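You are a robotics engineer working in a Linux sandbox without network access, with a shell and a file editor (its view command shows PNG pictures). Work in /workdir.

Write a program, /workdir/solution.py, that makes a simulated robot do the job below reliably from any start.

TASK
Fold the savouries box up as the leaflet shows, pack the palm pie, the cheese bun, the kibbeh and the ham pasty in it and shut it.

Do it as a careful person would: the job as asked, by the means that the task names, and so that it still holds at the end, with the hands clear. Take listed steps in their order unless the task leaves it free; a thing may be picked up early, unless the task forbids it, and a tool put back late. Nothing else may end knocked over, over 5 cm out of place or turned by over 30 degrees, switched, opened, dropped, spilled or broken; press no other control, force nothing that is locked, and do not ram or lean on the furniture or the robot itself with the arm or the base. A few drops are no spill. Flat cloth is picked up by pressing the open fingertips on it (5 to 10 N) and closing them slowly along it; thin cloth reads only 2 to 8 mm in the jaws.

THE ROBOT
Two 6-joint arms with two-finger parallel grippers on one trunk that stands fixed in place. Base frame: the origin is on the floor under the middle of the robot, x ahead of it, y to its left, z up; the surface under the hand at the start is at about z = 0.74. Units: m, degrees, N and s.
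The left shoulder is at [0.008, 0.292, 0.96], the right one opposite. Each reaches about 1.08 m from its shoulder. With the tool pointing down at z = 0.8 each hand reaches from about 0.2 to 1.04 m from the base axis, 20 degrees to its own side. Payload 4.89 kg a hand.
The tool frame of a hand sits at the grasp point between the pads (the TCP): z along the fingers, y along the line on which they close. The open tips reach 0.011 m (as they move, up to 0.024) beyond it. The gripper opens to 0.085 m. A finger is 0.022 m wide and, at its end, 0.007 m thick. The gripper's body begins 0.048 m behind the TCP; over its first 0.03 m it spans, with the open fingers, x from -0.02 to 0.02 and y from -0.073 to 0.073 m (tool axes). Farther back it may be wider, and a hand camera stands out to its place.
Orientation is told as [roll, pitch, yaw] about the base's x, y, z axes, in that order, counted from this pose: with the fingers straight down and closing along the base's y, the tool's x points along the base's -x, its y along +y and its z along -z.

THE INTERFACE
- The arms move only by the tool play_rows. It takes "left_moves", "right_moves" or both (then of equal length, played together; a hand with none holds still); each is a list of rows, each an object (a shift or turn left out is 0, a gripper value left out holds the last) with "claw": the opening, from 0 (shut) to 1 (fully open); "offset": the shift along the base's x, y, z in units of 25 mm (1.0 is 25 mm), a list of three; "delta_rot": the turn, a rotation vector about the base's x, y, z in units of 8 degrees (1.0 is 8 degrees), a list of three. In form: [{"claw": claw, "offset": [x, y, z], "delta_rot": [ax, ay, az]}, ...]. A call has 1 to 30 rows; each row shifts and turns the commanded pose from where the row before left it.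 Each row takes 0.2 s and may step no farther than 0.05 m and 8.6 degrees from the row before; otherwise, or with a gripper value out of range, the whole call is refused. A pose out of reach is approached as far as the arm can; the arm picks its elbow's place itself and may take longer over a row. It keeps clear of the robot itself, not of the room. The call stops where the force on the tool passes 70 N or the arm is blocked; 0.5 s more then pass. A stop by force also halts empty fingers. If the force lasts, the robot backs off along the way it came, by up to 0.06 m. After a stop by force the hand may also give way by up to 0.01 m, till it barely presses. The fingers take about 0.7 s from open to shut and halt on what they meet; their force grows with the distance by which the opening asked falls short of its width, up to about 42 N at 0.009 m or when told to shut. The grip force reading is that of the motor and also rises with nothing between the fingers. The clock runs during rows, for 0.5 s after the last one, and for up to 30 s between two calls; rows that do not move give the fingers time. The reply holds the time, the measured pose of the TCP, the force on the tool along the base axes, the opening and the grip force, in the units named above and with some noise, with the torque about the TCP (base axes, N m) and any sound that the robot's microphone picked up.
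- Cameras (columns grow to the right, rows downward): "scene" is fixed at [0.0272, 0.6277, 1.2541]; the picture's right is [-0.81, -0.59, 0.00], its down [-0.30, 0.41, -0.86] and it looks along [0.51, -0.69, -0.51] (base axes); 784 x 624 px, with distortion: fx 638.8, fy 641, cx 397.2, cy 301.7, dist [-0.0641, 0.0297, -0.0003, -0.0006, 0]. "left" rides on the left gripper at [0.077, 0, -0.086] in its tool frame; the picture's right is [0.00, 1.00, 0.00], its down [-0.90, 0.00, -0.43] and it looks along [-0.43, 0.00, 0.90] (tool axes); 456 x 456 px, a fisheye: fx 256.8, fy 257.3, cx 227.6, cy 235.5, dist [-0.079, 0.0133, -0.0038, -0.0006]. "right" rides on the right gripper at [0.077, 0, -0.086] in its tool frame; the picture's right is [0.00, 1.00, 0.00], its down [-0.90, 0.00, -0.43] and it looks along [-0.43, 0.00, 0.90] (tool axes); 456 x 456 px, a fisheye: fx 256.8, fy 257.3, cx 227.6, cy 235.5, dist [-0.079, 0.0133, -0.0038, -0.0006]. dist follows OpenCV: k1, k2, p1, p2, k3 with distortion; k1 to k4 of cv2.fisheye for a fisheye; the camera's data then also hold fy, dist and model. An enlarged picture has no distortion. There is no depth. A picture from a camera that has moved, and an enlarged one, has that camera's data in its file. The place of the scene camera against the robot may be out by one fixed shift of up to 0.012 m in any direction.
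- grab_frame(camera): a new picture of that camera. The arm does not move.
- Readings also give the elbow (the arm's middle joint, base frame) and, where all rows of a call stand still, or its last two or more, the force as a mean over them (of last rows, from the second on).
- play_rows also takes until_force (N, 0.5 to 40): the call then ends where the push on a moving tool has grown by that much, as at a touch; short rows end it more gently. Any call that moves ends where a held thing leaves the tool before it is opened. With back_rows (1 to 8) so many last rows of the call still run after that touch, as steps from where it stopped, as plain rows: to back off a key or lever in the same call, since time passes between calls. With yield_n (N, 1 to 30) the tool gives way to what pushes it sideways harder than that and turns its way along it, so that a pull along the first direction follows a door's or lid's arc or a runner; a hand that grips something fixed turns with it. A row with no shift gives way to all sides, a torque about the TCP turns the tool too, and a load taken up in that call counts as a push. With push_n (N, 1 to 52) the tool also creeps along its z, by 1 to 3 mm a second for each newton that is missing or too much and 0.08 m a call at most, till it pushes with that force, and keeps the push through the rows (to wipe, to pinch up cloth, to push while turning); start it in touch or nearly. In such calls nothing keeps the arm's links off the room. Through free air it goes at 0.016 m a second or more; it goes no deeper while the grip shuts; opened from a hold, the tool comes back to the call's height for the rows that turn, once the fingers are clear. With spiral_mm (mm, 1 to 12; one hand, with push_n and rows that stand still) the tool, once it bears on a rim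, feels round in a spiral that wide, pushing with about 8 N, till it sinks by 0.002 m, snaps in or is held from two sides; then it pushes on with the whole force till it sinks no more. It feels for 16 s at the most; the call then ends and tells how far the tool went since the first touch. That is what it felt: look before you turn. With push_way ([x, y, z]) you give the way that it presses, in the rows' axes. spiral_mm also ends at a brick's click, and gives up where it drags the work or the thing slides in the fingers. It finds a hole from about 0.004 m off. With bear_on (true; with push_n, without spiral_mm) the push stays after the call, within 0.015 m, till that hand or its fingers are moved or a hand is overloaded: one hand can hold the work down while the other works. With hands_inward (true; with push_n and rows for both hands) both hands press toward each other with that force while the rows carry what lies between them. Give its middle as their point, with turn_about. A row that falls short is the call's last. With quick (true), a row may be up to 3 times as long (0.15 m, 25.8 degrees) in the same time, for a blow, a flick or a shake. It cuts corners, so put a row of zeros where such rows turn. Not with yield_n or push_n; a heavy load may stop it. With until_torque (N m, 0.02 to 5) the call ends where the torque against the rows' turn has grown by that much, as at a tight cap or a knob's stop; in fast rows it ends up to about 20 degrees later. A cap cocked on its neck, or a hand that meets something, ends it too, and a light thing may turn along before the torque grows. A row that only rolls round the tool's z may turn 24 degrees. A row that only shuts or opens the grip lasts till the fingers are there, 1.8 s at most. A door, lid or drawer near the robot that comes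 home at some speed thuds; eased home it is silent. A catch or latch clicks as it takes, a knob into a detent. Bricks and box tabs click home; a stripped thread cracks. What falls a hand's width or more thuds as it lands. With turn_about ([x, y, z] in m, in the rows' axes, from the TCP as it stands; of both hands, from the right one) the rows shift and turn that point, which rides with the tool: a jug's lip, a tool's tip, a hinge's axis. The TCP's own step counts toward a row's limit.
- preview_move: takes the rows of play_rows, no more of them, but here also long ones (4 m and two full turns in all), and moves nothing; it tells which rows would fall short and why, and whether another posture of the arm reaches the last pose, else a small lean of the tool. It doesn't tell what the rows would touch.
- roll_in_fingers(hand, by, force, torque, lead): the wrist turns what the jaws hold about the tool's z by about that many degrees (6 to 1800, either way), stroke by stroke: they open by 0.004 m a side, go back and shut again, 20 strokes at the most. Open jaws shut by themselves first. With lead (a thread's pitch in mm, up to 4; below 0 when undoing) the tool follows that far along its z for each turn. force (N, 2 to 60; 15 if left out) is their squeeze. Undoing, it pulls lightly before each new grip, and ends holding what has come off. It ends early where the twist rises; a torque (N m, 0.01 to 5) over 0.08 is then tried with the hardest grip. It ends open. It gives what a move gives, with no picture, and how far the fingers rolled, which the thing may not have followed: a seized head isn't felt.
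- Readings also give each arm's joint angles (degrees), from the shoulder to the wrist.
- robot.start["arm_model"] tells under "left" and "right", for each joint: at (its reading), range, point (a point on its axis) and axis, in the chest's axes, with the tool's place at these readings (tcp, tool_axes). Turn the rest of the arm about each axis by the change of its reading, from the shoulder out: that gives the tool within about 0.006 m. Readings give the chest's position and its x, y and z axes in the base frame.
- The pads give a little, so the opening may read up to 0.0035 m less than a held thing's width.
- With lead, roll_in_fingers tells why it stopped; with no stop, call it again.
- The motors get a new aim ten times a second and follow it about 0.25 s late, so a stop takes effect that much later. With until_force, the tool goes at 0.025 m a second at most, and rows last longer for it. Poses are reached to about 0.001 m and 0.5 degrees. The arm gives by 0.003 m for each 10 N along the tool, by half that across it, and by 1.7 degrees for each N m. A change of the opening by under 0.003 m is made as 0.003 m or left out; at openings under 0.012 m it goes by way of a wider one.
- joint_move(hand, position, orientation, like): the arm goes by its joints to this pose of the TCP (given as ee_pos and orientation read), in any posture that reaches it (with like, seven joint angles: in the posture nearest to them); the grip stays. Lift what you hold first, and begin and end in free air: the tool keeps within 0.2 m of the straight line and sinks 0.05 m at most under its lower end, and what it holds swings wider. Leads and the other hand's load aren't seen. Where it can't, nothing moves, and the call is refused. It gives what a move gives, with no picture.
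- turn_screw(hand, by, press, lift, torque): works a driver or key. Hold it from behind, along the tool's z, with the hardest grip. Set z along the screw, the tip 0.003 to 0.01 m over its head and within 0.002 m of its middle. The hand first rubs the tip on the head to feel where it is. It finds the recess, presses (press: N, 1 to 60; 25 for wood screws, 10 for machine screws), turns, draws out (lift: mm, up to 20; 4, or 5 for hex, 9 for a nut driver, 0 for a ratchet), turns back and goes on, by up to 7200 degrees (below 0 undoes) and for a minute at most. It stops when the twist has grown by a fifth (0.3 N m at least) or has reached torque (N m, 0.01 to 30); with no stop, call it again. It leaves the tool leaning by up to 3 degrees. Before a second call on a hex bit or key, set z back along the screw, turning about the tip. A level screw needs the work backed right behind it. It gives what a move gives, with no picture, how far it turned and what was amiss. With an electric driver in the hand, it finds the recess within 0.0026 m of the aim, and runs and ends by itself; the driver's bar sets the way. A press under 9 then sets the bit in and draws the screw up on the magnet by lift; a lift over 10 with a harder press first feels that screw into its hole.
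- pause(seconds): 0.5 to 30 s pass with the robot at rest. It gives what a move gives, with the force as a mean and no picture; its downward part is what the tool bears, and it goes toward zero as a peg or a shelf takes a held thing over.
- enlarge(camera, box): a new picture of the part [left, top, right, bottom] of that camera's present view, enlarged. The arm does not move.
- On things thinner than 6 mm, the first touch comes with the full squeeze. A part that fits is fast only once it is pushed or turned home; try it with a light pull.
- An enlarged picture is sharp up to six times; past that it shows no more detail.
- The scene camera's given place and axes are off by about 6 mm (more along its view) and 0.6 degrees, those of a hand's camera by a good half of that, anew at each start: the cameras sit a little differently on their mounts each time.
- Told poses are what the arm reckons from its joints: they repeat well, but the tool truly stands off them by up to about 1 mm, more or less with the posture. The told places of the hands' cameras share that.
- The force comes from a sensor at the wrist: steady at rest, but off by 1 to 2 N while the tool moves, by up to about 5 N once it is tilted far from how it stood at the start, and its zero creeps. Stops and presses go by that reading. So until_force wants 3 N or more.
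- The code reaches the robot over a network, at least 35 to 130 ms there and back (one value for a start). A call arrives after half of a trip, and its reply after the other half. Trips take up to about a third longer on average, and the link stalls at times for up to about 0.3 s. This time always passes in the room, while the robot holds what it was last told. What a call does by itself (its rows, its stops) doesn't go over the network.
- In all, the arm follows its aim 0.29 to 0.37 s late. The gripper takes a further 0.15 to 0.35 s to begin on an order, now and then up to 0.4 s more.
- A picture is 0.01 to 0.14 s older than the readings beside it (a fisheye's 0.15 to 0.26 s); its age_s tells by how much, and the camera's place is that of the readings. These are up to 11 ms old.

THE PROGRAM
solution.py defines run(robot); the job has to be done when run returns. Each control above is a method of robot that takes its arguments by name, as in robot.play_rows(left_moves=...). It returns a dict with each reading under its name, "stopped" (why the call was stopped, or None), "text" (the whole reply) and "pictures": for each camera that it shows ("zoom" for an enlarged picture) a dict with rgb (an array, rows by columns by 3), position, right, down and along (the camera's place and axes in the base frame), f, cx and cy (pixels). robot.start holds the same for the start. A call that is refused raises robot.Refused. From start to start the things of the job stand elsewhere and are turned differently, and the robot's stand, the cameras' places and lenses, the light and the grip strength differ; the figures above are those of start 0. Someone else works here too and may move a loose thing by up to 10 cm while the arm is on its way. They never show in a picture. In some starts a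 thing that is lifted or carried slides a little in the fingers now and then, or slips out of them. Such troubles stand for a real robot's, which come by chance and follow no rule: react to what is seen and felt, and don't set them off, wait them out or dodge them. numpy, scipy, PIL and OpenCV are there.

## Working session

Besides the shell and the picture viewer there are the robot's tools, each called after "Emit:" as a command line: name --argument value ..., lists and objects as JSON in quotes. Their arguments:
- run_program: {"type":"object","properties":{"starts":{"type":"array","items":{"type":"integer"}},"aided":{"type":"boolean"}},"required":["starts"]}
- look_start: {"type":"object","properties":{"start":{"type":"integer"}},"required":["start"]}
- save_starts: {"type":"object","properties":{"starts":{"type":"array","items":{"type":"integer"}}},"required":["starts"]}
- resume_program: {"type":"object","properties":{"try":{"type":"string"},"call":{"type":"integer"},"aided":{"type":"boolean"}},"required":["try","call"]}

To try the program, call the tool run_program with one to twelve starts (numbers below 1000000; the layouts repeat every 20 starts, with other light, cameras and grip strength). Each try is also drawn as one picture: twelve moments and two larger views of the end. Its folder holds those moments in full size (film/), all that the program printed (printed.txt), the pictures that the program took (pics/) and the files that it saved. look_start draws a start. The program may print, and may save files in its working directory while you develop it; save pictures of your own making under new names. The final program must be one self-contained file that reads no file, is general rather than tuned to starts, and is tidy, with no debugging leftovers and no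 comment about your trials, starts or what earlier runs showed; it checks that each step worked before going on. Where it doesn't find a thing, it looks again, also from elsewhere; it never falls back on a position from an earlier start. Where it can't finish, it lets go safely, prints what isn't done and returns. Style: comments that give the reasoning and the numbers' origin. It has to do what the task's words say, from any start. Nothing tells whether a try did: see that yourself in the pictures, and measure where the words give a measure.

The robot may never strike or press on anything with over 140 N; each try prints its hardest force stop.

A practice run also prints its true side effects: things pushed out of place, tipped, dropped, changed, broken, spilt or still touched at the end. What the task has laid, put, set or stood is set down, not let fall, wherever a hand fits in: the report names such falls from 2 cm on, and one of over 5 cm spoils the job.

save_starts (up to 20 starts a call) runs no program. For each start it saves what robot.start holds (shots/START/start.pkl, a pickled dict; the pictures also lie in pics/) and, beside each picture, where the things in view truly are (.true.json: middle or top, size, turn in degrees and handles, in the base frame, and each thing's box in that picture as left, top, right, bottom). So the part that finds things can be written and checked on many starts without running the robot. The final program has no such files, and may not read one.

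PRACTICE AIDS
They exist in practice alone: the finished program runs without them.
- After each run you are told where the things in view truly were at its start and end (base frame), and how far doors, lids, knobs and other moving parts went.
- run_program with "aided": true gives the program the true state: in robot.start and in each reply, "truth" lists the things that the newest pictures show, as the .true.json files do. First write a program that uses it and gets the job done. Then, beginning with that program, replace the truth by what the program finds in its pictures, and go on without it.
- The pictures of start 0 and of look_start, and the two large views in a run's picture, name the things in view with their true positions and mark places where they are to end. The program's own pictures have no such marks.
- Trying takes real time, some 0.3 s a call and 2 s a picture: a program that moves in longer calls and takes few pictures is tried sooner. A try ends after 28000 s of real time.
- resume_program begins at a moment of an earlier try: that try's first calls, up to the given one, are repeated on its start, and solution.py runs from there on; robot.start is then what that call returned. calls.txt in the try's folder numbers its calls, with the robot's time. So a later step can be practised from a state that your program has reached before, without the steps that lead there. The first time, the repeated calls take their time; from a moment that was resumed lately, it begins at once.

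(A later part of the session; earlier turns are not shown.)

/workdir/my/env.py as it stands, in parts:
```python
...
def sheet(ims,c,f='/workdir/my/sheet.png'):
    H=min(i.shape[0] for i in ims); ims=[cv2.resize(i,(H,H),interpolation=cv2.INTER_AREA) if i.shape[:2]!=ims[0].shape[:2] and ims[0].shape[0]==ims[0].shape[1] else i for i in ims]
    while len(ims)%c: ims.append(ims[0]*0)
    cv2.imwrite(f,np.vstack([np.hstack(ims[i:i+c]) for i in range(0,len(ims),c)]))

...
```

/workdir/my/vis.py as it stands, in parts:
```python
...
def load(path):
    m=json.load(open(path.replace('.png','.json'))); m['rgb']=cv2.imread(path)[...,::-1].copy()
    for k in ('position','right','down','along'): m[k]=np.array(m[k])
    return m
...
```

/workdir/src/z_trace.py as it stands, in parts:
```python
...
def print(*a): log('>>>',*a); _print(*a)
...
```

```bash
cd /workdir && cat src/z_trace.py; cat sm lk lg dv.py; ./sm 051
```

```text
# ---- development only
import pickle, base64, sys, time, traceback
from scipy.spatial import cKDTree
np.set_printoptions(precision=1,suppress=True,linewidth=200)
_L=open('log.txt','w')
def log(*a): _L.write(' '.join(str(x) for x in a)+'\n'); _L.flush()
_print=print
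def print(*a): log('>>>',*a); _print(*a)
_N={'front wall':'front wall','wall top':'wall top','inner wall':'inner wall','back wall':'back wall','lid':'lid','flap':'lid flap'}
for _sx,_n in ((-1,'left'),(1,'right')):
    _N['side',_sx]=_n+' side'; _N['wing',_sx]=_n+' lid wing'; _N['ear',_sx,-1]=_n+' front ear'; _N['ear',_sx,1]=_n+' back ear'
_ab=lambda n:''.join(w[0] for w in n.split()).upper() if ' ' in n else n
_f=lambda v,n=1:'('+' '.join(f'{x:.{n}f}' for x in v)+')'
def _cloud(w):
    t=tip_depth(w); h=w/2; P=[]
    def box(x0,x1,y0,y1,z0,z1):
        g=np.meshgrid(*[np.linspace(a,b,2+int((b-a)/12)) for a,b in ((x0,x1),(y0,y1),(z0,z1))]); P.append(np.stack([a.ravel() for a in g],1))
    for b in [(-55,-30,-15,15,-128,-85),(66,100,-15,15,-122,-86),(38,66,-8,8,-132,-108),(-20,20,-42,42,-100,-52)]: box(*b)
    for s in (1,-1):
        n=len(P); box(-11,11,h,h+7,t-38,t); box(-8,8,h+7,h+14,t-42,t-6); box(-14,14,h,h+32,t-58,t-44)
        e=63+w*0.15
        for f in np.linspace(0,1,6): P.append(np.array([[x,(h+32)*(1-f)+e*f,(t-52)*(1-f)+(-72-w*0.3)*f] for x in (-12,12)]))
        for q in P[n:]: q[:,1]*=s
    a,z=np.meshgrid(np.arange(0,6.28,0.4),np.arange(-290,-99,20)); P.append(np.stack([39*np.cos(a).ravel(),39*np.sin(a).ravel(),z.ravel()],1))
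    return np.vstack(P)
class _Spy:
    def __init__(s,robot): s._r=robot; s.T={}; s.fresh=set(); s.calls=_FROM[0] if _FROM else 0; s.shown={}; s.Refused=robot.Refused; s.start=robot.start; s.clock=0; s.note(robot.start)
    def note(s,r):
        s.fresh=set(); s.clock=r.get('clock',s.clock)
        for t in r.get('truth') or []:
            n=t['name'].replace('savouries box ',''); s.T[n]=t; s.fresh.add(n)
    def __getattr__(s,n):
        f=getattr(s._r,n)
        def call(**k):
            s.calls+=1; r=f(**k); s.note(r)
            if n in('play_rows','pause'):
                for l in r['text'].split('\n'):
                    if not l.startswith(('clock','left_','right_','chest','left joints allow','right joints allow','stops so far')) and 'changed by as much' not in l and l.strip() and n!='pause' or 'heard' in l: log('   !',s.calls,l[:170])
            return r
        return call
    def truebox(s):
        PIV={'right side':(81.6,0),'left side':(-81.6,0),'front wall':(0,-81.6),'back wall':(0,81.6)}
        FLAT={'lid':(0,134.8),'lid flap':(0,288),'right lid wing':(77,211.6),'left lid wing':(-77,211.6),'inner wall':(0,-141.5)}
        if 'savouries box' not in s.T: return None
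        b=s.T['savouries box']; A=[(0,0)]; P=[b['centre'][:2]]
        for n,q in PIV.items():
            if n in s.fresh: A.append(q); P.append(s.T[n]['pivot'][:2])
        for n,q in FLAT.items():
            if n in s.fresh and s.T[n]['pivot'][2]<0.7425: A.append(q); P.append(s.T[n]['pivot'][:2])
        A=np.array(A,float)@[1,1j]; P=np.array(P)@[1000,1000j]
        r=np.vdot(A-A.mean(),P-P.mean())+3000*np.exp(1j*np.radians(b['yaw'])); r/=abs(r); c=P.mean()-r*A.mean()
        return Box(c.real,c.imag,np.degrees(np.angle(r)),{k:(s.T[n]['now']+s.T['inner wall']['now'])/2 if k=='wall top' and 'inner wall' in s.T else s.T[n]['now'] for k,n in _N.items() if n in s.T and k!='inner wall'})
    def angles(s):
        return ' '.join(f"{_ab(n)}={t['now']:.0f}" for n,t in sorted(s.T.items()) if 'now' in t and n in s.fresh and abs(t['now']-s.shown.get(n,0))>1.9 and not s.shown.update({n:t['now']}))
_J=[]
def _where():
    out=[]; f=sys._getframe(2)
    while f and f.f_code.co_name not in('work','_work','run'):
        if f.f_code.co_name not in('move','_move','<lambda>','_see','do','_do'): out.append(f'{f.f_code.co_name}:{f.f_lineno}' if not out else f.f_code.co_name)
        f=f.f_back
    return '<'.join(out[:2])
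_amove=Arms.move
def _move(s,ways,frame,**k):
    job=_J[0]; spy=s.robot; tag=_where()
    P={h:s.path(h,ways.get(h) or [Way()],frame) for h in HANDS}; n=max(map(len,P.values())); worst=(99,0)
    for i in range(0,n,2):
        Q=[P[h][min(i,len(P[h])-1)] for h in HANDS]
        if np.linalg.norm(Q[0][0]-Q[1][0])<300:
            C=[_cloud(s.opening(h) if q[2] is None else q[2])@q[1].T+q[0] for h,q in zip(HANDS,Q)]
            worst=min(worst,(cKDTree(C[0]).query(C[1],distance_upper_bound=30)[0].min(),i))
    try: return _amove(s,ways,frame,**k)
    finally:
        b=job.box or WORLD; t=spy.truebox(); o=''
        for h in HANDS:
            F=s.force(h,b)
            if h in ways or np.linalg.norm(F)>6: o+=f" {h[0].upper()}"+_f(s.tip(h,b),0)+(f"F"+_f(F,0) if np.linalg.norm(F)>3 else '')+f"w{s.opening(h):.0f}"+(f"g{s.squeeze(h):.1f}" if s.squeeze(h)>0.4 else '')
        if t and job.box:
            d=b.to_box(t.origin)
            if max(abs(d[0]),abs(d[1]),abs(wrap(t.yaw-b.yaw))*2)>2: o+=' |box'+_f([d[0],d[1],wrap(t.yaw-b.yaw)])
            if spy.T['savouries box']['tilt']: o+=f" tilt {spy.T['savouries box']['tilt']}"
        log(f"#{spy.calls} {spy.clock:.0f}s {tag}{o}",spy.angles(),f'HANDS {worst[0]:.0f}@{worst[1]}/{n}' if worst[0]<14 else '')
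Arms.move=_move
_fit=fit_box; _F=[]
def fit_box(box,views,*a,**k):
    fit=_fit(box,views,*a,**k); _F.append((fit,share_on_bare(fit.box,views[1:]))); return fit
_jsee=Job.see; _SEEN=[]
def _see(s,*a,**k):
    del _F[:]; t0=time.process_time(); before=s.box; ok=False
    try: r=_jsee(s,*a,**k); ok=True; return r
    finally:
        t=s.robot.truebox(); o=''
        if t:
            d=t.to_box(s.box.origin); o='err'+_f([d[0],d[1],wrap(s.box.yaw-t.yaw)])+' '+' '.join(f"{_ab(_N[n])}={s.bend(n):.0f}/{v:.0f}" for n,v in t.bend.items() if abs(s.bend(n)-v)>3.5 and n not in s.firm)
        else: o=_f([s.box.x,s.box.y,s.box.yaw])+' '+' '.join(f"{_ab(_N[n])}={v:.0f}" for n,v in s.box.bend.items() if abs(before.bend.get(n,0)-v)>3)
        log(f"  see#{s.robot.calls}",'' if ok else 'FAILED',' '.join(f"[e{f.edges} d{max(f.doubt['x'],f.doubt['y']):.1f} b{b:.3f}]" for f,b in _F[1::2]),o,f'{time.process_time()-t0:.1f}s',s.robot.angles())
        _SEEN.append(dict(call=s.robot.calls,before=_plain(before),args=a,after=_plain(s.box),true=_plain(t),firm=set(s.firm),mounts=s.mounts,room=_room(s.room)))
        pickle.dump(_SEEN,open('seen.pkl','wb'))
Job.see=_see
_ff=find_food
def find_food(view,food,foot,*a,**k):
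    p=_ff(view,food,foot,*a,**k); spy=_J[0].robot; t=spy.T.get(food.name); o=''
    if p and t: o='err'+_f([*(p.origin[:2]-np.array(t['centre'][:2])*1000),0 if food.round else wrap(2*(p.yaw-t['yaw']))/2])
    if t: o+=' true in box'+_f(_J[0].box.to_box(np.array(t['centre'])*1000),0)+f" tilt {t['tilt']}"
    log(f"  food#{spy.calls}",food.name,f'foot {foot}',_f([p.x,p.y,p.yaw],0) if p else None,o); return p
_plain=lambda b:b and (b.x,b.y,b.yaw,dict(b.bend))
_room=lambda r:(r.edges,_plain(r.tray),_plain(r.leaflet))
def _state(j): return dict(box=_plain(j.box),hands=j.hands,firm=set(j.firm),holding=j.holding and _HOLDS.index(j.holding),mounts=j.mounts,room=_room(j.room),aims=dict(j.arms.aims),widths=dict(j.arms.widths))
def _restore(j,d):
    j.box=Box(*d['box']); j.hands=d['hands']; j.firm=set(d['firm']); j.holding=None if d['holding'] is None else _HOLDS[d['holding']]; j.mounts=d['mounts']
    j.room.edges=d['room'][0]; j.room.tray=Box(*d['room'][1]); j.room.leaflet=Box(*d['room'][2]); j.arms.aims=dict(d['aims']); j.arms.widths=dict(d['widths'])
_STATES={}; _HOLDS=[*SIDE_HOLDS.values(),BACK_HOLD,LID_HOLD,BASE_HOLD]
_jinit=Job.__init__
def _init(s,robot): _jinit(s,robot); _J[:]=[s]
Job.__init__=_init
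_jsurvey=Job.survey
def _survey(s):
    if _FROM: _restore(s,_FROM[2])
    else: _jsurvey(s)
    _STATES['first']=_state(s); t=s.robot.truebox()
    log('survey',_f([s.box.x,s.box.y,s.box.yaw]),s.hands,'err'+_f([*t.to_box(s.box.origin)[:2],wrap(s.box.yaw-t.yaw)]) if t else '')
Job.survey=_survey
_jwork=Job.work
def _work(s,steps):
    total=len(steps)
    for i,st in enumerate(steps):
        def _do(i=i,do=st.do,name=st.name):
            if i==_STOP: log('STOP'); raise SystemExit

            do(); _STATES[s.robot.calls]=(i+1,_state(s)); pickle.dump(_STATES,open('states.pkl','wb'))
            log(f'== DONE {i} {name} at call {s.robot.calls}, {s.robot.clock:.0f}s')
        st.do=_do
    if _FROM: _restore(s,_FROM[1][1]); del steps[:_FROM[1][0]]
    _jwork(s,steps)
Job.work=_work
_jback=Job.back_off
def _back(s):
    _jback(s)
    if s.attempt>=_TRIES: log('GIVE UP'); raise SystemExit
Job.back_off=_back
_bp=best_place
def best_place(room,box,needs):
    t0=time.process_time(); g=_bp(room,box,needs); m=[round(n.margin(room,g,vec(g.x,g.y,g.yaw)[None])[0]) for n in needs[:-4]]; log('  plan',_f([box.x,box.y,box.yaw],0),'->',_f([g.x,g.y,g.yaw],0),m,f'{time.process_time()-t0:.1f}s'); return g
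_run=run
def run(robot):
    global _FROM
    c=robot.start['clock']; _FROM=min(_FROMS,key=lambda f:abs(f[3]-c)) if c>1 else None
    try: _run(_Spy(robot))
    except SystemExit: pass
    except Exception: log(traceback.format_exc()); raise
#!/bin/sh
# sm RUN : one summary per start
for d in /workdir/runs/$1_start*; do echo "${d##*_start}: $(grep -E '^(== DONE|>>>|GIVE|Traceback|  plan)' $d/log.txt | sed -E 's/== DONE ([0-9]+) .* at call ([0-9]+),.*/\1@\2/; s/^>>> (.{0,110}).*/<\1>/; s/  plan .*-> (\([^)]*\)).*/\1/' | tr '\n' ' ')"; done
#!/bin/sh
echo "--- $2"; W=175 /workdir/lg $1 $2 'DONE 3' | sed '/DONE 4/q' | grep -vE 'hold:|let_go|slide_to|plan|park:|back_off|left the tool|err\([^)]*\) +[0-9.]*s *$|DONE 3' | sed -E 's/<lock_front//; s/lock_front://; s/ [0-9]*s / /; s/\[e[^]]*\]//g; s/ [0-9.]*s / /; s/w0g[0-9.]*//g; s/ L\(-?[0-9] 4[0-9] [0-9]\)F\([^)]*\)//; s/lock the front wall: //'
#!/bin/sh
# lg RUN START [from-line-regex]
grep -v 'stops so far' /workdir/runs/$1_start$2*/log.txt | sed -n "/${3:-.}/,\$p" | sed 's/(the readings are from.*//; s/ g3[0-9]\.[0-9]//; s/w0g3[0-9]\.[0-9]/w0/g' | cut -c1-${W:-190}
#!/usr/bin/env python3
"""dv.py [from=RUN:CALL] [stop=N] [tries=N]: development build"""
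import sys,glob,pickle,base64,subprocess
o=dict(a.split('=') for a in sys.argv[1:])
s=''.join(open(f).read() for f in sorted(glob.glob('/workdir/src/[a-z]_*.py')))
F=[]
for x in filter(None,o.get('from','').split(',')):
    r,k,c=x.split(':'); d=glob.glob(f'/workdir/runs/{r}*start{k}')[0]; S=pickle.load(open(d+'/states.pkl','rb'))
    S[int(c)][1]['box'][3].pop('inner wall',None)
    F.append((int(c),S[int(c)],S['first'],[float(l.split()[1]) for l in open(d+'/calls.txt') if l.split()[0]==c][0]))
fr=f"pickle.loads(base64.b64decode({base64.b64encode(pickle.dumps(F))!r}))"
s+=f"\n_FROMS={fr}\n_STOP={o.get('stop',99)}\n_TRIES={o.get('tries',9)}\n"
open('/workdir/solution.py','w').write(s); compile(s,'solution.py','exec')
20: 0@34 <fold up a side: ('side', 1) slipped off the pad> 1@62 2@74 3@99 (460 60 -10) 4@163 5@183 6@191 7@198 8@228 9@251 10@275 11@305 <pack the ham pasty: the ham pasty slipped out> <pack the ham pasty: the ham pasty slipped out> 12@393 13@421 <The box is folded, packed and shut.> 
21: 0@34 (520 405 -5) 1@67 2@79 (480 225 -5) 3@116 <lock the front wall: the tabs of the inner wall did not catch> 4@199 <crease a wing: the edge of ('wing', -1) is not where it was seen> 5@238 6@246 7@253 8@283 9@307 10@334 11@361 12@388 13@416 <The box is folded, packed and shut.> 
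22: 0@34 (480 165 0) 1@66 2@78 3@103 (490 225 -5) <lock the front wall: the tabs of the inner wall did not catch> 4@210 5@230 6@238 7@245 8@275 9@302 10@334 11@361 <pack the ham pasty: the ham pasty slipped out> 12@419 13@447 <The box is folded, packed and shut.> 
23: 0@34 1@42 2@54 3@79 (520 120 -5) <lock the front wall: the inner wall did not roll down> <lock the front wall: the inner wall did not roll down> <lock the front wall: the fingers missed the back ears> GIVE UP 
24: 0@34 (420 90 -20) 1@67 2@79 3@104 <lock the front wall: the inner wall did not roll down> <lock the front wall: the inner wall did not roll down> <lock the front wall: the inner wall did not roll down> GIVE UP 
25: <Nothing is done: a move fell short (out of reach)> 
26: 0@34 1@42 (500 210 -5) 2@78 3@103 <lock the front wall: the inner wall did not roll down> 4@175 5@195 6@203 7@210 8@240 9@265 10@291 11@321 12@348 <shut the lid: the lid does not stay shut> <shut the lid: the lid does not stay shut> <shut the lid: the lid does not stay shut> GIVE UP 
27: 0@34 (500 225 -5) <fold up a side: a move fell short (out of reach)> (500 225 -5) 1@74 2@86 3@111 <lock the front wall: the inner wall did not roll down> <lock the front wall: the tabs of the inner wall did not catch> 4@219 5@245 6@253 7@260 <raise the lid: a move fell short (stopped in row 10 (left hand): the force on the tool passed its limit at 80 > <raise the lid: a move fell short (stopped in row 9 (left hand): the force on the tool passed its limit at 83 N> <raise the lid: a move fell short (stopped in row 9 (left hand): the force on the tool passed its limit at 85 N> GIVE UP 
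28: 0@34 1@42 2@54 3@79 <lock the front wall: the inner wall did not roll down> 4@151 5@171 6@179 7@186 8@216 9@245 10@266 11@293 <pack the ham pasty: the ham pasty slipped out> <pack the ham pasty: the ham pasty slipped out> 12@380 13@408 <The box is folded, packed and shut.> 
29: 0@34 1@42 2@54 3@79 <lock the front wall: the tabs of the inner wall did not catch> <lock the front wall: the tabs of the inner wall did not catch> 4@207 5@227 6@235 7@242 8@272 9@299 10@324 11@349 12@380 13@408 <The box is folded, packed and shut.> 
31: 0@34 (400 285 -180) 1@66 2@78 (410 165 -215) (410 165 -215) 3@115 (430 195 -210) (430 195 -210) <lock the front wall: a move fell short (stopped in row 14 (left hand): the force on the tool passed its limit > (440 195 -210) (440 195 -210) <lock the front wall: the tabs of the inner wall did not catch> (440 195 -210) 4@258 (380 270 -180) 5@290 6@298 7@305 8@335 9@362 10@384 <pack the kibbeh: a move fell short (out of reach)> <pack the kibbeh: a move fell short (out of reach)> <pack the kibbeh: a move fell short (out of reach)> <pack the kibbeh: a move fell short (out of reach)> GIVE UP 
39: 0@34 (480 135 15) 1@66 2@78 3@103 (479 133 14) <lock the front wall: there is no room to work round the box> (479 131 14) <lock the front wall: there is no room to work round the box> (478 131 14) <lock the front wall: there is no room to work round the box> GIVE UP 
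```

```bash
cd /workdir && for s in 20 22 28; do echo "--- $s"; W=170 ./lg 051 $s 'DONE 11' | sed '/DONE 12/q' | grep -vE 'park:|back_off|find:' ; done
```

```text
--- 20
== DONE 11 pack the kibbeh at call 305, 535s
  food#309 ham pasty foot 3.0 (455 -378 -179) err(-0.4 -2.5 -1.5) true in box(79 -429 15) tilt 0
#310 545s pick:1452<pack R(79 -432 61)w49  
  food#312 ham pasty foot 4 (454 -378 -178) err(-0.6 -2.2 0.4) true in box(79 -429 15) tilt 0
#313 548s pick:1464<pack R(79 -432 11)w49  
#314 550s close_gently:1436<pick R(79 -432 10)w37  
#316 554s close_gently:1436<pick R(79 -432 10)w36  
#318 556s close_gently:1436<pick R(79 -432 10)w36  
#320 559s close_gently:1436<pick R(79 -432 10)w36g0.8  
#322 562s close_gently:1436<pick R(79 -432 9)w35g1.3  
#325 571s pack:1499 R(-32 29 75)w34  
  see#329  [e402 d0.2 b0.000] err(-0.5 -1.5 0.0) LF=52/46 0.3s 
  food#329 ham pasty foot 67.26063372010245 None  true in box(79 -432 15) tilt 0
>>> pack the ham pasty: the ham pasty slipped out
  see#335  [e587 d0.2 b0.000] err(-0.7 -1.6 -0.0) LF=52/46 0.3s 
  food#339 ham pasty foot 3.0 (454 -381 178) err(-1.2 -1.7 -1.9) true in box(80 -431 15) tilt 0
#340 588s pick:1452<pack R(79 -433 61)w49  
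  food#342 ham pasty foot 4 (454 -381 179) err(-1.0 -1.8 -0.5) true in box(80 -431 15) tilt 0
#343 591s pick:1464<pack R(79 -433 12)w49  
#344 593s close_gently:1436<pick R(79 -433 9)w37  
#346 596s close_gently:1436<pick R(79 -433 9)w36  
#348 599s close_gently:1436<pick R(79 -433 9)w36  
#350 602s close_gently:1436<pick R(79 -433 9)w36g1.7  
#353 612s pack:1499 R(-31 29 75)w35  
  see#357  [e403 d0.2 b0.000] err(-0.5 -1.5 -0.0) LF=52/46 0.4s 
  food#357 ham pasty foot 67.10326169861182 None  true in box(40 -317 18) tilt 8
>>> pack the ham pasty: the ham pasty slipped out
  see#363  [e590 d0.3 b0.000] err(-0.7 -1.8 -0.0) LF=52/46 0.4s 
  food#367 ham pasty foot 3.0 (439 -260 171) err(-0.2 -0.6 2.0) true in box(41 -317 18) tilt 8
#368 628s pick:1452<pack R(41 -317 61)w49  
  food#370 ham pasty foot 4 (439 -260 169) err(0.4 -1.2 0.3) true in box(41 -317 18) tilt 8
#371 631s pick:1464<pack R(42 -318 11)w49  
#372 634s close_gently:1436<pick R(42 -318 10)w37  
#374 636s close_gently:1436<pick R(42 -318 10)w37  
#376 639s close_gently:1436<pick R(42 -318 10)w36g0.8  
#378 643s close_gently:1436<pick R(42 -318 10)w36g0.5  
   ! 380 stopped in row 5 (right hand): the held thing left the tool; the commanded pose is now the measured one
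#381 647s close_gently:1436<pick R(41 -318 10)w36g0.7  
#383 654s pack:1499 R(-33 30 75)w36g0.8  
  see#387  [e406 d0.2 b0.000] err(-0.4 -1.6 -0.0) LF=52/46 0.3s 
  food#387 ham pasty foot 67.78949153660804 (439 96 -143) err(1.5 -0.8 -0.3) true in box(-31 32 82) tilt 3
#388 659s set_down:1489<pack R(-35 28 9)w36g1.7  
#389 662s set_down:1491<pack R(-34 28 118)w42  
  see#393  [e471 d0.2 b0.000] err(-0.6 -1.6 -0.1) LF=52/46 0.3s 
  food#393 ham pasty foot 3.0 (435 93 -144) err(-0.5 -3.1 -0.5) true in box(-33 31 14) tilt 0
== DONE 12 pack the ham pasty at call 393, 663s
--- 22
== DONE 11 pack the kibbeh at call 361, 615s
  food#365 ham pasty foot 3.0 (398 -140 -143) err(-0.5 0.5 0.1) true in box(-58 -369 15) tilt 0
#366 626s pick:1452<pack R(-58 -370 60)w49  
  food#368 ham pasty foot 4 (397 -140 -143) err(-1.9 -0.1 0.4) true in box(-58 -369 15) tilt 0
#369 629s pick:1464<pack R(-61 -370 12)w49  
#370 631s close_gently:1436<pick R(-60 -370 10)w37  
#372 634s close_gently:1436<pick R(-60 -370 10)w36  
#374 637s close_gently:1436<pick R(-60 -370 10)w36  
#376 640s close_gently:1436<pick R(-60 -370 10)w36g1.6  
#378 648s pack:1499 R(-33 29 75)w35  
  see#382  [e485 d0.2 b0.000] err(-0.1 -1.3 -0.1) LF=39/44 0.4s 
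  food#382 ham pasty foot 67.84568395426513 None  true in box(-58 -368 15) tilt 0
>>> pack the ham pasty: the ham pasty slipped out
  see#388  [e697 d0.2 b0.000] err(-0.2 -1.4 -0.0) LF=39/44 0.4s 
  food#392 ham pasty foot 3.0 (398 -139 -144) err(-0.6 -0.2 -0.0) true in box(-57 -368 15) tilt 0
#393 665s pick:1452<pack R(-59 -367 61)w49  
  food#395 ham pasty foot 4 (397 -140 -144) err(-2.0 -0.7 0.3) true in box(-57 -368 15) tilt 0
#396 668s pick:1464<pack R(-59 -368 12)w49  
#397 670s close_gently:1436<pick R(-59 -368 11)w37  
#399 673s close_gently:1436<pick R(-59 -368 10)w36  
#401 676s close_gently:1436<pick R(-59 -368 10)w36  
#403 680s close_gently:1436<pick R(-59 -368 10)w36g0.6  
#405 682s close_gently:1436<pick R(-59 -368 11)w35g1.8  
#407 685s close_gently:1436<pick R(-59 -368 11)w35g2.5  
#409 693s pack:1499 R(-33 30 75)w34g2.2  
  see#413  [e490 d0.2 b0.000] err(0.2 -0.9 0.2) LF=38/44 0.3s 
  food#413 ham pasty foot 67.470973167105 (461 255 -136) err(-1.3 0.4 2.4) true in box(-32 30 80) tilt 1
#414 697s set_down:1489<pack R(-33 29 10)w34g2.7  
#415 700s set_down:1491<pack R(-33 29 118)w42  
  see#419  [e535 d0.2 b0.000] err(0.1 -1.2 0.1) LF=38/44 0.3s 
  food#419 ham pasty foot 3.0 (461 254 -138) err(-1.0 -0.6 0.4) true in box(-32 30 14) tilt 0
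== DONE 12 pack the ham pasty at call 419, 702s
--- 28
== DONE 11 pack the kibbeh at call 293, 528s
  food#297 ham pasty foot 3.0 (513 -207 137) err(1.3 -0.3 0.8) true in box(133 -272 15) tilt 0
#298 538s pick:1452<pack R(133 -270 61)w49  
  food#300 ham pasty foot 4 (513 -207 136) err(0.8 0.4 0.3) true in box(133 -272 15) tilt 0
#301 541s pick:1464<pack R(133 -270 13)w49  
#302 544s close_gently:1436<pick R(133 -270 11)w37  
#304 547s close_gently:1436<pick R(133 -270 11)w37  
#306 550s close_gently:1436<pick R(133 -270 11)w36  
#308 554s close_gently:1436<pick R(133 -270 11)w36  
#310 557s close_gently:1436<pick R(133 -270 11)w35g1.0  
#312 560s close_gently:1436<pick R(133 -270 11)w34g2.1  
#314 567s pack:1499 R(-32 32 76)w34  
  see#318  [e491 d0.2 b0.000] err(0.1 -1.4 -0.3)  0.3s 
  food#318 ham pasty foot 68.52932881921369 None  true in box(135 -271 15) tilt 0
>>> pack the ham pasty: the ham pasty slipped out
  see#324  [e683 d0.2 b0.000] err(0.3 -1.5 -0.2)  0.3s 
  food#328 ham pasty foot 3.0 (513 -207 135) err(0.4 0.2 -0.2) true in box(134 -271 15) tilt 0
#329 584s pick:1452<pack R(134 -271 60)w49  
  food#331 ham pasty foot 4 (513 -206 135) err(0.3 1.0 -0.1) true in box(134 -271 15) tilt 0
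#332 587s pick:1464<pack R(134 -270 11)w49  
#333 589s close_gently:1436<pick R(134 -270 10)w37  
#335 592s close_gently:1436<pick R(134 -270 10)w37  
#337 596s close_gently:1436<pick R(134 -270 10)w36g0.6  
#339 599s close_gently:1436<pick R(134 -270 10)w36g1.9  
#341 606s pack:1499 R(-33 30 75)w35  
  see#345  [e481 d0.2 b0.000] err(0.2 -1.3 -0.3)  0.4s 
  food#345 ham pasty foot 67.09203992274442 None  true in box(135 -270 15) tilt 0
>>> pack the ham pasty: the ham pasty slipped out
  see#351  [e692 d0.2 b0.000] err(0.1 -1.4 -0.2)  0.4s 
  food#355 ham pasty foot 3.0 (514 -206 134) err(1.3 -0.4 0.9) true in box(134 -270 15) tilt 0
#356 623s pick:1452<pack R(135 -270 60)w49  
  food#358 ham pasty foot 4 (514 -206 133) err(0.8 0.3 0.5) true in box(134 -270 15) tilt 0
#359 626s pick:1464<pack R(135 -269 12)w49  
#360 629s close_gently:1436<pick R(135 -269 10)w37  
#362 632s close_gently:1436<pick R(135 -269 10)w37  
#364 636s close_gently:1436<pick R(135 -269 10)w36  
#366 638s close_gently:1436<pick R(135 -269 10)w35g1.3  
#368 641s close_gently:1436<pick R(135 -269 10)w35g2.3  
#370 648s pack:1499 R(-33 31 75)w35g2.5  
  see#374  [e503 d0.2 b0.000] err(0.1 -1.2 -0.3)  0.3s 
  food#374 ham pasty foot 68.05660959135446 (408 122 -140) err(-0.5 0.2 1.7) true in box(-32 31 81) tilt 0
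#375 652s set_down:1489<pack R(-34 32 18)F(-5 4 18)w37g6.0  
#376 657s set_down:1491<pack R(-33 30 118)w42 |box(2.4 -0.9 -0.2)  
  see#380  [e528 d0.2 b0.000] err(-0.0 -0.9 -0.2)  0.4s 
  food#380 ham pasty foot 3.0 (410 122 -163) err(-0.0 -0.5 0.9) true in box(-33 33 14) tilt 0
== DONE 12 pack the ham pasty at call 380, 658s
```

```bash
cd /workdir && cat my/env.py | head -60; python3 - <<'E'
import json,glob
for k in (0,3,8):
    for f in glob.glob(f'shots/{k}/pics/*scene*.true.json'):
        d=json.load(open(f))
        L=d if isinstance(d,list) else d.get('things',d)
        for t in L:
            if any(w in t['name'] for w in('pasty','pie','bun','kibbeh','tray')): print(k,t)
E
ls runs/051_start28/pics | sed -n '1,3p;150,175p'
```

```text
import sys,pickle,time,glob,json,os
exec(''.join(open(f).read() for f in sorted(glob.glob('/workdir/src/[a-y]_*.py')) if 'tmp' not in f))
sys.path.insert(0,'/workdir/my'); from lay import things
np.set_printoptions(precision=1,suppress=True,linewidth=200)
def loadpic(f):
    m=json.load(open(f.replace('.png','.json'))); m['rgb']=cv2.imread(f)[...,::-1].copy(); return m
def loadviews(d,mounts=None,sel=slice(None)):
    mounts=mounts if mounts is not None else {c:np.zeros(6) for c in MOUNT_ERROR}
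    return [View(f.split('_')[-1][:-4],loadpic(f),mounts[f.split('_')[-1][:-4]]) for f in sorted(glob.glob(d+'/pics/*.png'))[sel]]
def overlay(v,box,k=1.5,reach=3):
    im=cv2.resize(np.uint8(v.rgb[...,::-1]),None,fx=k,fy=k,interpolation=cv2.INTER_CUBIC)
    for r in box.faces()[1::2]: cv2.polylines(im,[np.int32((v.project(r)+.5)*k*8-4)],True,(255,120,0),1,cv2.LINE_AA,3)
    for p in find_edges(v,box,reach)[2]: cv2.circle(im,tuple(np.int32((p+.5)*k*8-4).tolist()),8,(0,0,255),-1,cv2.LINE_AA,3)
    return im
def sheet(ims,c,f='/workdir/my/sheet.png'):
    H=min(i.shape[0] for i in ims); ims=[cv2.resize(i,(H,H),interpolation=cv2.INTER_AREA) if i.shape[:2]!=ims[0].shape[:2] and ims[0].shape[0]==ims[0].shape[1] else i for i in ims]
    while len(ims)%c: ims.append(ims[0]*0)
    cv2.imwrite(f,np.vstack([np.hstack(ims[i:i+c]) for i in range(0,len(ims),c)]))

def seen(run,start):
    d=glob.glob(f'/workdir/runs/{run}_start{start}')[0]; S=pickle.load(open(d+'/seen.pkl','rb'))
    calls=[l.split() for l in open(d+'/calls.txt')]; out={}
    pics=sorted(glob.glob(d+'/pics/*.png'),key=lambda f:int(f.split('/')[-1].split('_')[0]))
    for s in S:
        n=sum(c[3]=='grab_frame' and int(c[0])>s['call'] for c in calls)
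        s['files']=pics[len(pics)-n-3:len(pics)-n]; out[s['call']]=s
    return out
def unpack(s):
    views=[View(f.split('_')[-1][:-4],loadpic(f),s['mounts'][f.split('_')[-1][:-4]]) for f in s['files']]
    room=Room(); room.edges=s['room'][0]; room.tray=Box(*s['room'][1]); room.leaflet=Box(*s['room'][2])
    for k in('before','after','true'):
        if s[k] and 'inner wall' in s[k][3]: s[k][3]['wall top']=(s[k][3].pop('inner wall')+s[k][3].get('wall top',0))/2
    if s['args'] and 'inner wall' in s['args'][0]: e=s['args'][0]; e['wall top']=(e.pop('inner wall')+e['wall top'])/2
    return views,room,Box(*s['before']),Box(*s['after']),s['true'] and Box(*s['true'])
def crop(v,box,k=1.0,H=456):
    if v.camera!='scene': return overlay(v,box,1)
    c=v.project(box.to_world(vec(0,60,20))); im=overlay(v,box,1.9); x,y=np.clip(np.int32(c*1.9-H/2),0,[im.shape[1]-H,im.shape[0]-H]); return im[y:y+H,x:x+H]
0 {'name': 'palm pie', 'centre': [0.383, -0.283, 0.758], 'size': [0.054, 0.053, 0.028], 'yaw': -98.0, 'tilt': 0, 'foot_top_z': [0.744, 0.772], 'box': [534, 259, 567, 285]}
0 {'name': 'cheese bun', 'centre': [0.372, -0.365, 0.758], 'size': [0.045, 0.045, 0.029], 'yaw': -98.0, 'tilt': 0, 'foot_top_z': [0.744, 0.773], 'box': [563, 245, 589, 266]}
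0 {'name': 'kibbeh', 'centre': [0.466, -0.294, 0.758], 'size': [0.062, 0.033, 0.029], 'yaw': -18.0, 'tilt': 0, 'foot_top_z': [0.744, 0.773], 'box': [495, 246, 522, 267]}
0 {'name': 'ham pasty', 'centre': [0.455, -0.376, 0.755], 'size': [0.062, 0.037, 0.023], 'yaw': 2.0, 'tilt': 0, 'foot_top_z': [0.744, 0.767], 'box': [520, 233, 553, 251]}
3 {'name': 'palm pie', 'centre': [0.519, -0.287, 0.758], 'size': [0.054, 0.053, 0.028], 'yaw': -49.0, 'tilt': 0, 'foot_top_z': [0.744, 0.772], 'box': [430, 236, 459, 256]}
3 {'name': 'cheese bun', 'centre': [0.574, -0.35, 0.758], 'size': [0.045, 0.045, 0.029], 'yaw': -49.0, 'tilt': 0, 'foot_top_z': [0.744, 0.773], 'box': [415, 223, 438, 241]}
3 {'name': 'kibbeh', 'centre': [0.582, -0.231, 0.758], 'size': [0.062, 0.033, 0.029], 'yaw': 31.0, 'tilt': 0, 'foot_top_z': [0.744, 0.773], 'box': [384, 243, 419, 261]}
3 {'name': 'ham pasty', 'centre': [0.638, -0.294, 0.755], 'size': [0.062, 0.037, 0.023], 'yaw': 51.0, 'tilt': 0, 'foot_top_z': [0.744, 0.767], 'box': [369, 231, 400, 246]}
3 {'name': 'small baking tray', 'centre': [0.579, -0.29, 0.744], 'size': [0.18, 0.18, 0.008], 'yaw': -49.0, 'tilt': 0, 'foot_top_z': [0.74, 0.748], 'box': [355, 226, 477, 273]}
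8 {'name': 'palm pie', 'centre': [0.494, -0.324, 0.758], 'size': [0.054, 0.053, 0.028], 'yaw': 36.0, 'tilt': 0, 'foot_top_z': [0.744, 0.772], 'box': [453, 208, 482, 228]}
8 {'name': 'cheese bun', 'centre': [0.562, -0.275, 0.758], 'size': [0.045, 0.045, 0.029], 'yaw': 36.0, 'tilt': 0, 'foot_top_z': [0.744, 0.773], 'box': [416, 214, 440, 233]}
8 {'name': 'kibbeh', 'centre': [0.445, -0.256, 0.758], 'size': [0.062, 0.033, 0.029], 'yaw': 116.0, 'tilt': 0, 'foot_top_z': [0.744, 0.773], 'box': [477, 226, 496, 244]}
8 {'name': 'ham pasty', 'centre': [0.512, -0.207, 0.755], 'size': [0.062, 0.037, 0.023], 'yaw': 136.0, 'tilt': 0, 'foot_top_z': [0.744, 0.767], 'box': [430, 234, 456, 254]}
8 {'name': 'small baking tray', 'centre': [0.503, -0.265, 0.744], 'size': [0.18, 0.18, 0.008], 'yaw': 36.0, 'tilt': 0, 'foot_top_z': [0.74, 0.748], 'box': [397, 213, 519, 263]}
000_left.json
000_left.png
000_right.json
188_left.png
189_right.json
189_right.png
196_scene.json
196_scene.png
197_left.json
197_left.png
198_right.json
198_right.png
205_scene.json
205_scene.png
206_left.json
206_left.png
207_right.json
207_right.png
212_scene.json
212_scene.png
213_left.json
213_left.png
214_right.json
214_right.png
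218_scene.json
218_scene.png
219_left.json
219_left.png
220_right.json
```

```bash
cd /workdir && ls runs/051_start28/pics/*.png | awk -F/ '{print $NF}' | tr '\n' ' ' | grep -oE '3[0-9][0-9]_[a-z]*' | tr '\n' ' '; python3 - <<'E'
import cv2,glob,numpy as np
d='runs/051_start28/pics/'
fs=[f for f in sorted(glob.glob(d+'*right.png')) if int(f.split('/')[-1][:3])>=295][:12]
print(fs)
ims=[]
for f in fs[:8]:
    im=cv2.imread(f); ims.append(cv2.resize(im[180:400,118:338],None,fx=1.7,fy=1.7,interpolation=cv2.INTER_CUBIC))
cv2.imwrite('my/sheet.png',np.vstack([np.hstack(ims[:4]),np.hstack(ims[4:8])]))
E
```

```text
301_right 304_right 317_scene 318_left 319_right 323_scene 324_left 325_right 329_right 332_right 349_scene 350_left 351_right 355_scene 356_left 357_right 361_right 364_right 377_scene 378_left 379_right 383_scene 384_left 385_right 389_right 392_right ['runs/051_start28/pics/297_right.png', 'runs/051_start28/pics/301_right.png', 'runs/051_start28/pics/304_right.png', 'runs/051_start28/pics/319_right.png', 'runs/051_start28/pics/325_right.png', 'runs/051_start28/pics/329_right.png', 'runs/051_start28/pics/332_right.png', 'runs/051_start28/pics/351_right.png', 'runs/051_start28/pics/357_right.png', 'runs/051_start28/pics/361_right.png', 'runs/051_start28/pics/364_right.png', 'runs/051_start28/pics/379_right.png']
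```

View /workdir/my/sheet.png

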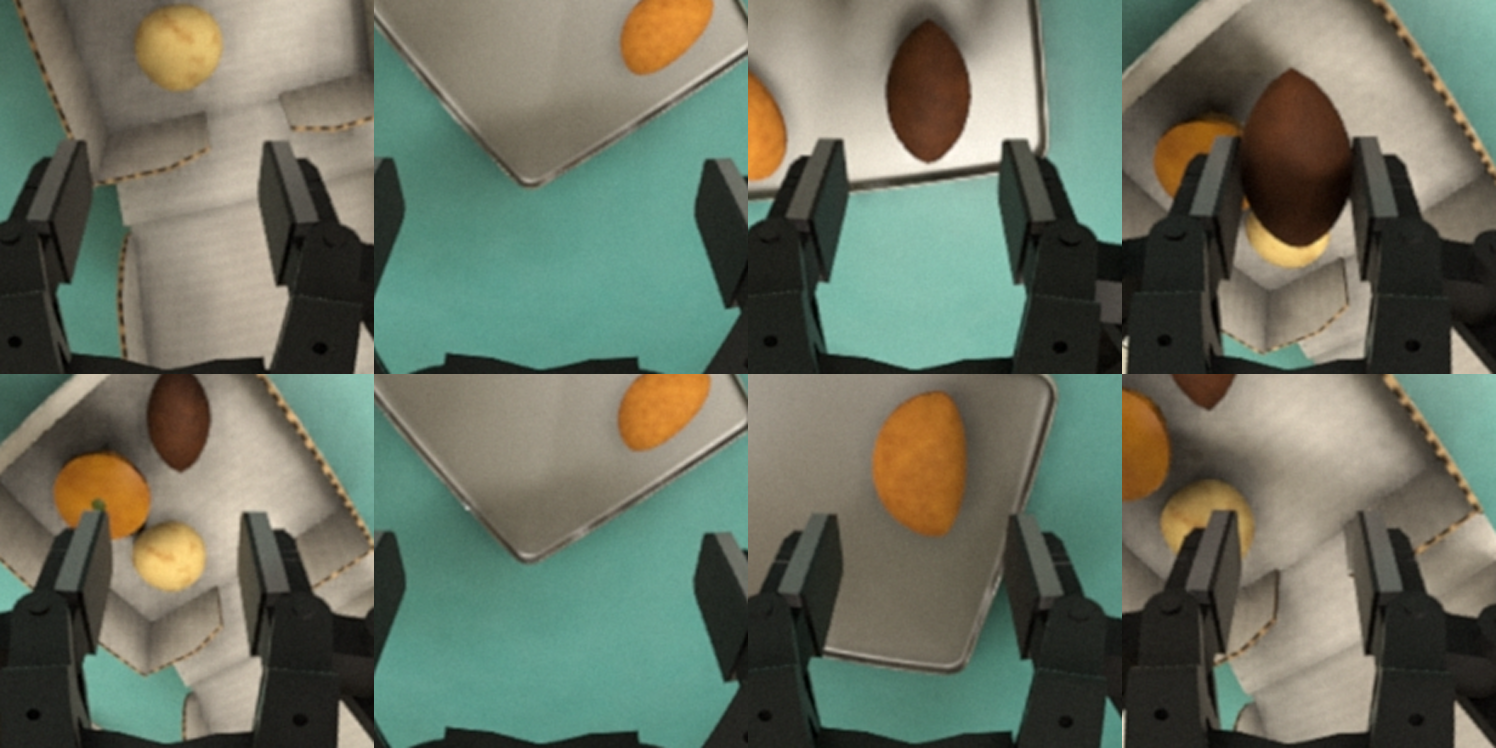

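```bash
cd /workdir && echo "--- 25"; cat runs/051_start25/log.txt | cut -c1-220; echo "--- 27"; W=200 ./lg 051 27 'DONE 0' | sed '/DONE 1/q' | head -14;  W=200 ./lg 051 27 'DONE 7' | head -40
```

```text
--- 25
#1 3s survey:1120<_survey L(454 460 239)w85 R(454 199 239)w85  
#5 7s survey:1120<_survey L(435 439 199)w85 R(434 220 199)w85  
   ! 10 left hand out of reach, approached as far as the arm can: row 6 (row 6: joint 6 at its end (1 is at the shoulder); short by 0.001 m and 3.0 degrees)
#10 17s survey:1120<_survey L(413 479 219)w85 R(415 180 219)w85  
>>> Nothing is done: a move fell short (out of reach)
--- 27
== DONE 0 fold up a side at call 34, 46s
  plan (483 280 -49) -> (500 225 -5) [78, 31, 48, 33, 31, 31, 31, 78, 42] 1.3s
#35 50s let_go:1178<slide_to R(1 -45 102)w0g22.1  
   ! 36 right hand out of reach, approached as far as the arm can: row 4 (row 4: the arm would meet the other arm; short by 0.022 m and 5.0 degrees)
#36 52s slide_to:1223<make_room L(-40 148 168)w85 R(-62 -19 117)w70  
>>> fold up a side: a move fell short (out of reach)
#37 54s back_off:1188<_back L(-40 147 179)w85 R(-62 -19 177)w82  
#38 56s park:1183 L(1 260 180)w85 R(1 -140 179)w84  
  see#42  [e619 d0.2 b0.000] err(0.3 1.4 -0.1)  0.3s 
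  plan (483 280 -49) -> (500 225 -5) [78, 31, 48, 33, 31, 31, 31, 78, 42] 1.3s
#43 62s slide_to:1223<make_room L(1 259 180)w85 R(-81 -10 120)w70  
  see#47  [e630 d0.2 b0.002] err(0.2 1.4 -0.1)  0.2s 
#48 70s slide_to:1225<make_room R(-81 -10 24)w3g23.5 |box(0.8 -2.2 -0.0) LS=90 
#50 79s slide_to:1231<make_room L(-0 258 180)w85 R(-81 -11 124)w70 |box(3.8 -2.7 0.4) LS=70 
== DONE 7 crease the flap at call 260, 508s
#261 511s let_go:1178<hold R(-2 165 103)w0g22.2  
#262 513s hold:1161<raise_lid L(-0 289 115)w85 R(-1 0 127)w0g22.0  
  see#266  [e616 d0.2 b0.000] err(0.2 0.3 -0.3) RBE=88/78 0.3s 
#267 517s hold:1163<raise_lid R(-1 1 5)F(-3 -3 15)w0g19.4  
#268 518s hold:1167<raise_lid R(-1 1 5)F(-2 -2 28)w0g19.3  
#269 519s hold:1167<raise_lid R(-1 1 5)F(-2 -3 32)w0g19.4  
  see#273  [e534 d0.2 b0.000] err(0.3 0.4 -0.3) RBE=88/78 0.3s 
#274 525s press_edge:1240<raise_lid L(-0 246 7)F(-2 13 2)w86g2.0 R(-1 0 5)F(-3 -8 35)w0g18.9 LF=84 
#276 536s raise_lid:1332 L(0 259 191)w85 R(-1 1 5)F(-3 -6 35)w0g18.7 LS=90 LF=42 RS=90 
  see#280  [e521 d0.2 b0.000] err(0.5 -0.0 0.0) lid=19/-0 RBE=88/79 0.4s 
   ! 282 stopped in row 10 (left hand): the force on the tool passed its limit at 80 N 
#282 547s raise_lid:1337 L(2 133 146)w40 R(-1 1 6)F(-3 -3 8)w0g18.9 lid=88 LF=47 
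>>> raise the lid: a move fell short (stopped in row 10 (left hand): the force on the tool passed its limit at 80 N 
#283 552s back_off:1188<_back L(1 134 171)w52 R(0 2 165)w12 |box(-0.7 -81.0 -0.2) lid=57 
#284 554s park:1183 L(0 260 255)w85 R(-1 -140 254)w85 |box(-0.7 -81.1 -0.0) lid=40 
  see#288  [e304 d1.3 b0.011] err(0.7 29.9 -0.3) lid=47/40 LF=41/47 RBE=88/79 0.6s 
#289 559s hold:1161<raise_lid L(1 289 115)w85 R(-0 -0 128)w0g23.2 |box(-0.6 -29.9 0.3)  
  see#293  [e492 d0.2 b0.000] err(0.3 0.0 -0.4) RBE=88/79 0.4s 
#294 564s hold:1163<raise_lid R(-0 -0 5)F(-3 -3 16)w0g19.1  
#295 565s hold:1167<raise_lid R(-0 -0 5)F(-3 -2 30)w0g19.5  
#296 566s hold:1167<raise_lid R(-0 -0 5)F(-3 -2 32)w0g18.5  
  see#300  [e388 d0.2 b0.000] err(0.3 0.1 -0.0) RBE=88/79 0.4s 
   ! 302 stopped in row 9 (left hand): the force on the tool passed its limit at 83 N 
#302 577s raise_lid:1337 L(2 137 156)F(-4 -0 12)w42g2.3 R(1 -0 5)F(-1 -1 6)w0g18.7 lid=87 LF=78 
>>> raise the lid: a move fell short (stopped in row 9 (left hand): the force on the tool passed its limit at 83 N 
#303 581s back_off:1188<_back L(2 138 167)w54 R(1 0 165)w12 |box(0.6 -60.4 -0.7) lid=63 LF=51 
#304 583s park:1183 L(-0 260 254)w85 R(0 -141 254)w84 |box(0.5 -60.7 -0.5) lid=40 LF=48 
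  see#308  [e443 d1.4 b0.002] err(0.5 6.1 -0.5) BW=7/2 lid=32/40 RBE=88/79 0.5s 
#309 589s hold:1161<raise_lid L(0 289 115)w85 R(0 -1 128)w0g21.6 |box(-1.3 -23.0 -1.3) lid=32 
  see#313  [e533 d0.3 b0.000] err(0.2 0.2 -0.4) RBE=88/79 0.3s 
#314 593s hold:1163<raise_lid R(0 -0 5)F(-3 -2 17)w0g18.6  
#315 594s hold:1167<raise_lid R(0 -0 5)F(-4 -3 31)w0g18.9  
#316 595s hold:1167<raise_lid R(0 -0 5)F(-3 -1 35)w0g19.2  
  see#320  [e431 d0.2 b0.000] err(0.0 0.3 -0.3) RBE=88/79 0.4s 
   ! 322 stopped in row 9 (left hand): the force on the tool passed its limit at 85 N 
#322 606s raise_lid:1337 L(1 136 157)F(-4 0 11)w41g3.6 R(0 -1 5)F(-3 -0 6)w0g19.0 lid=87 LF=76 
>>> raise the lid: a move fell short (stopped in row 9 (left hand): the force on the tool passed its limit at 85 N 
#323 610s back_off:1188<_back L(1 136 168)w53 R(2 -0 165)w12 |box(3.3 -11.5 -1.0) lid=81 LF=53 
GIVE UP
```

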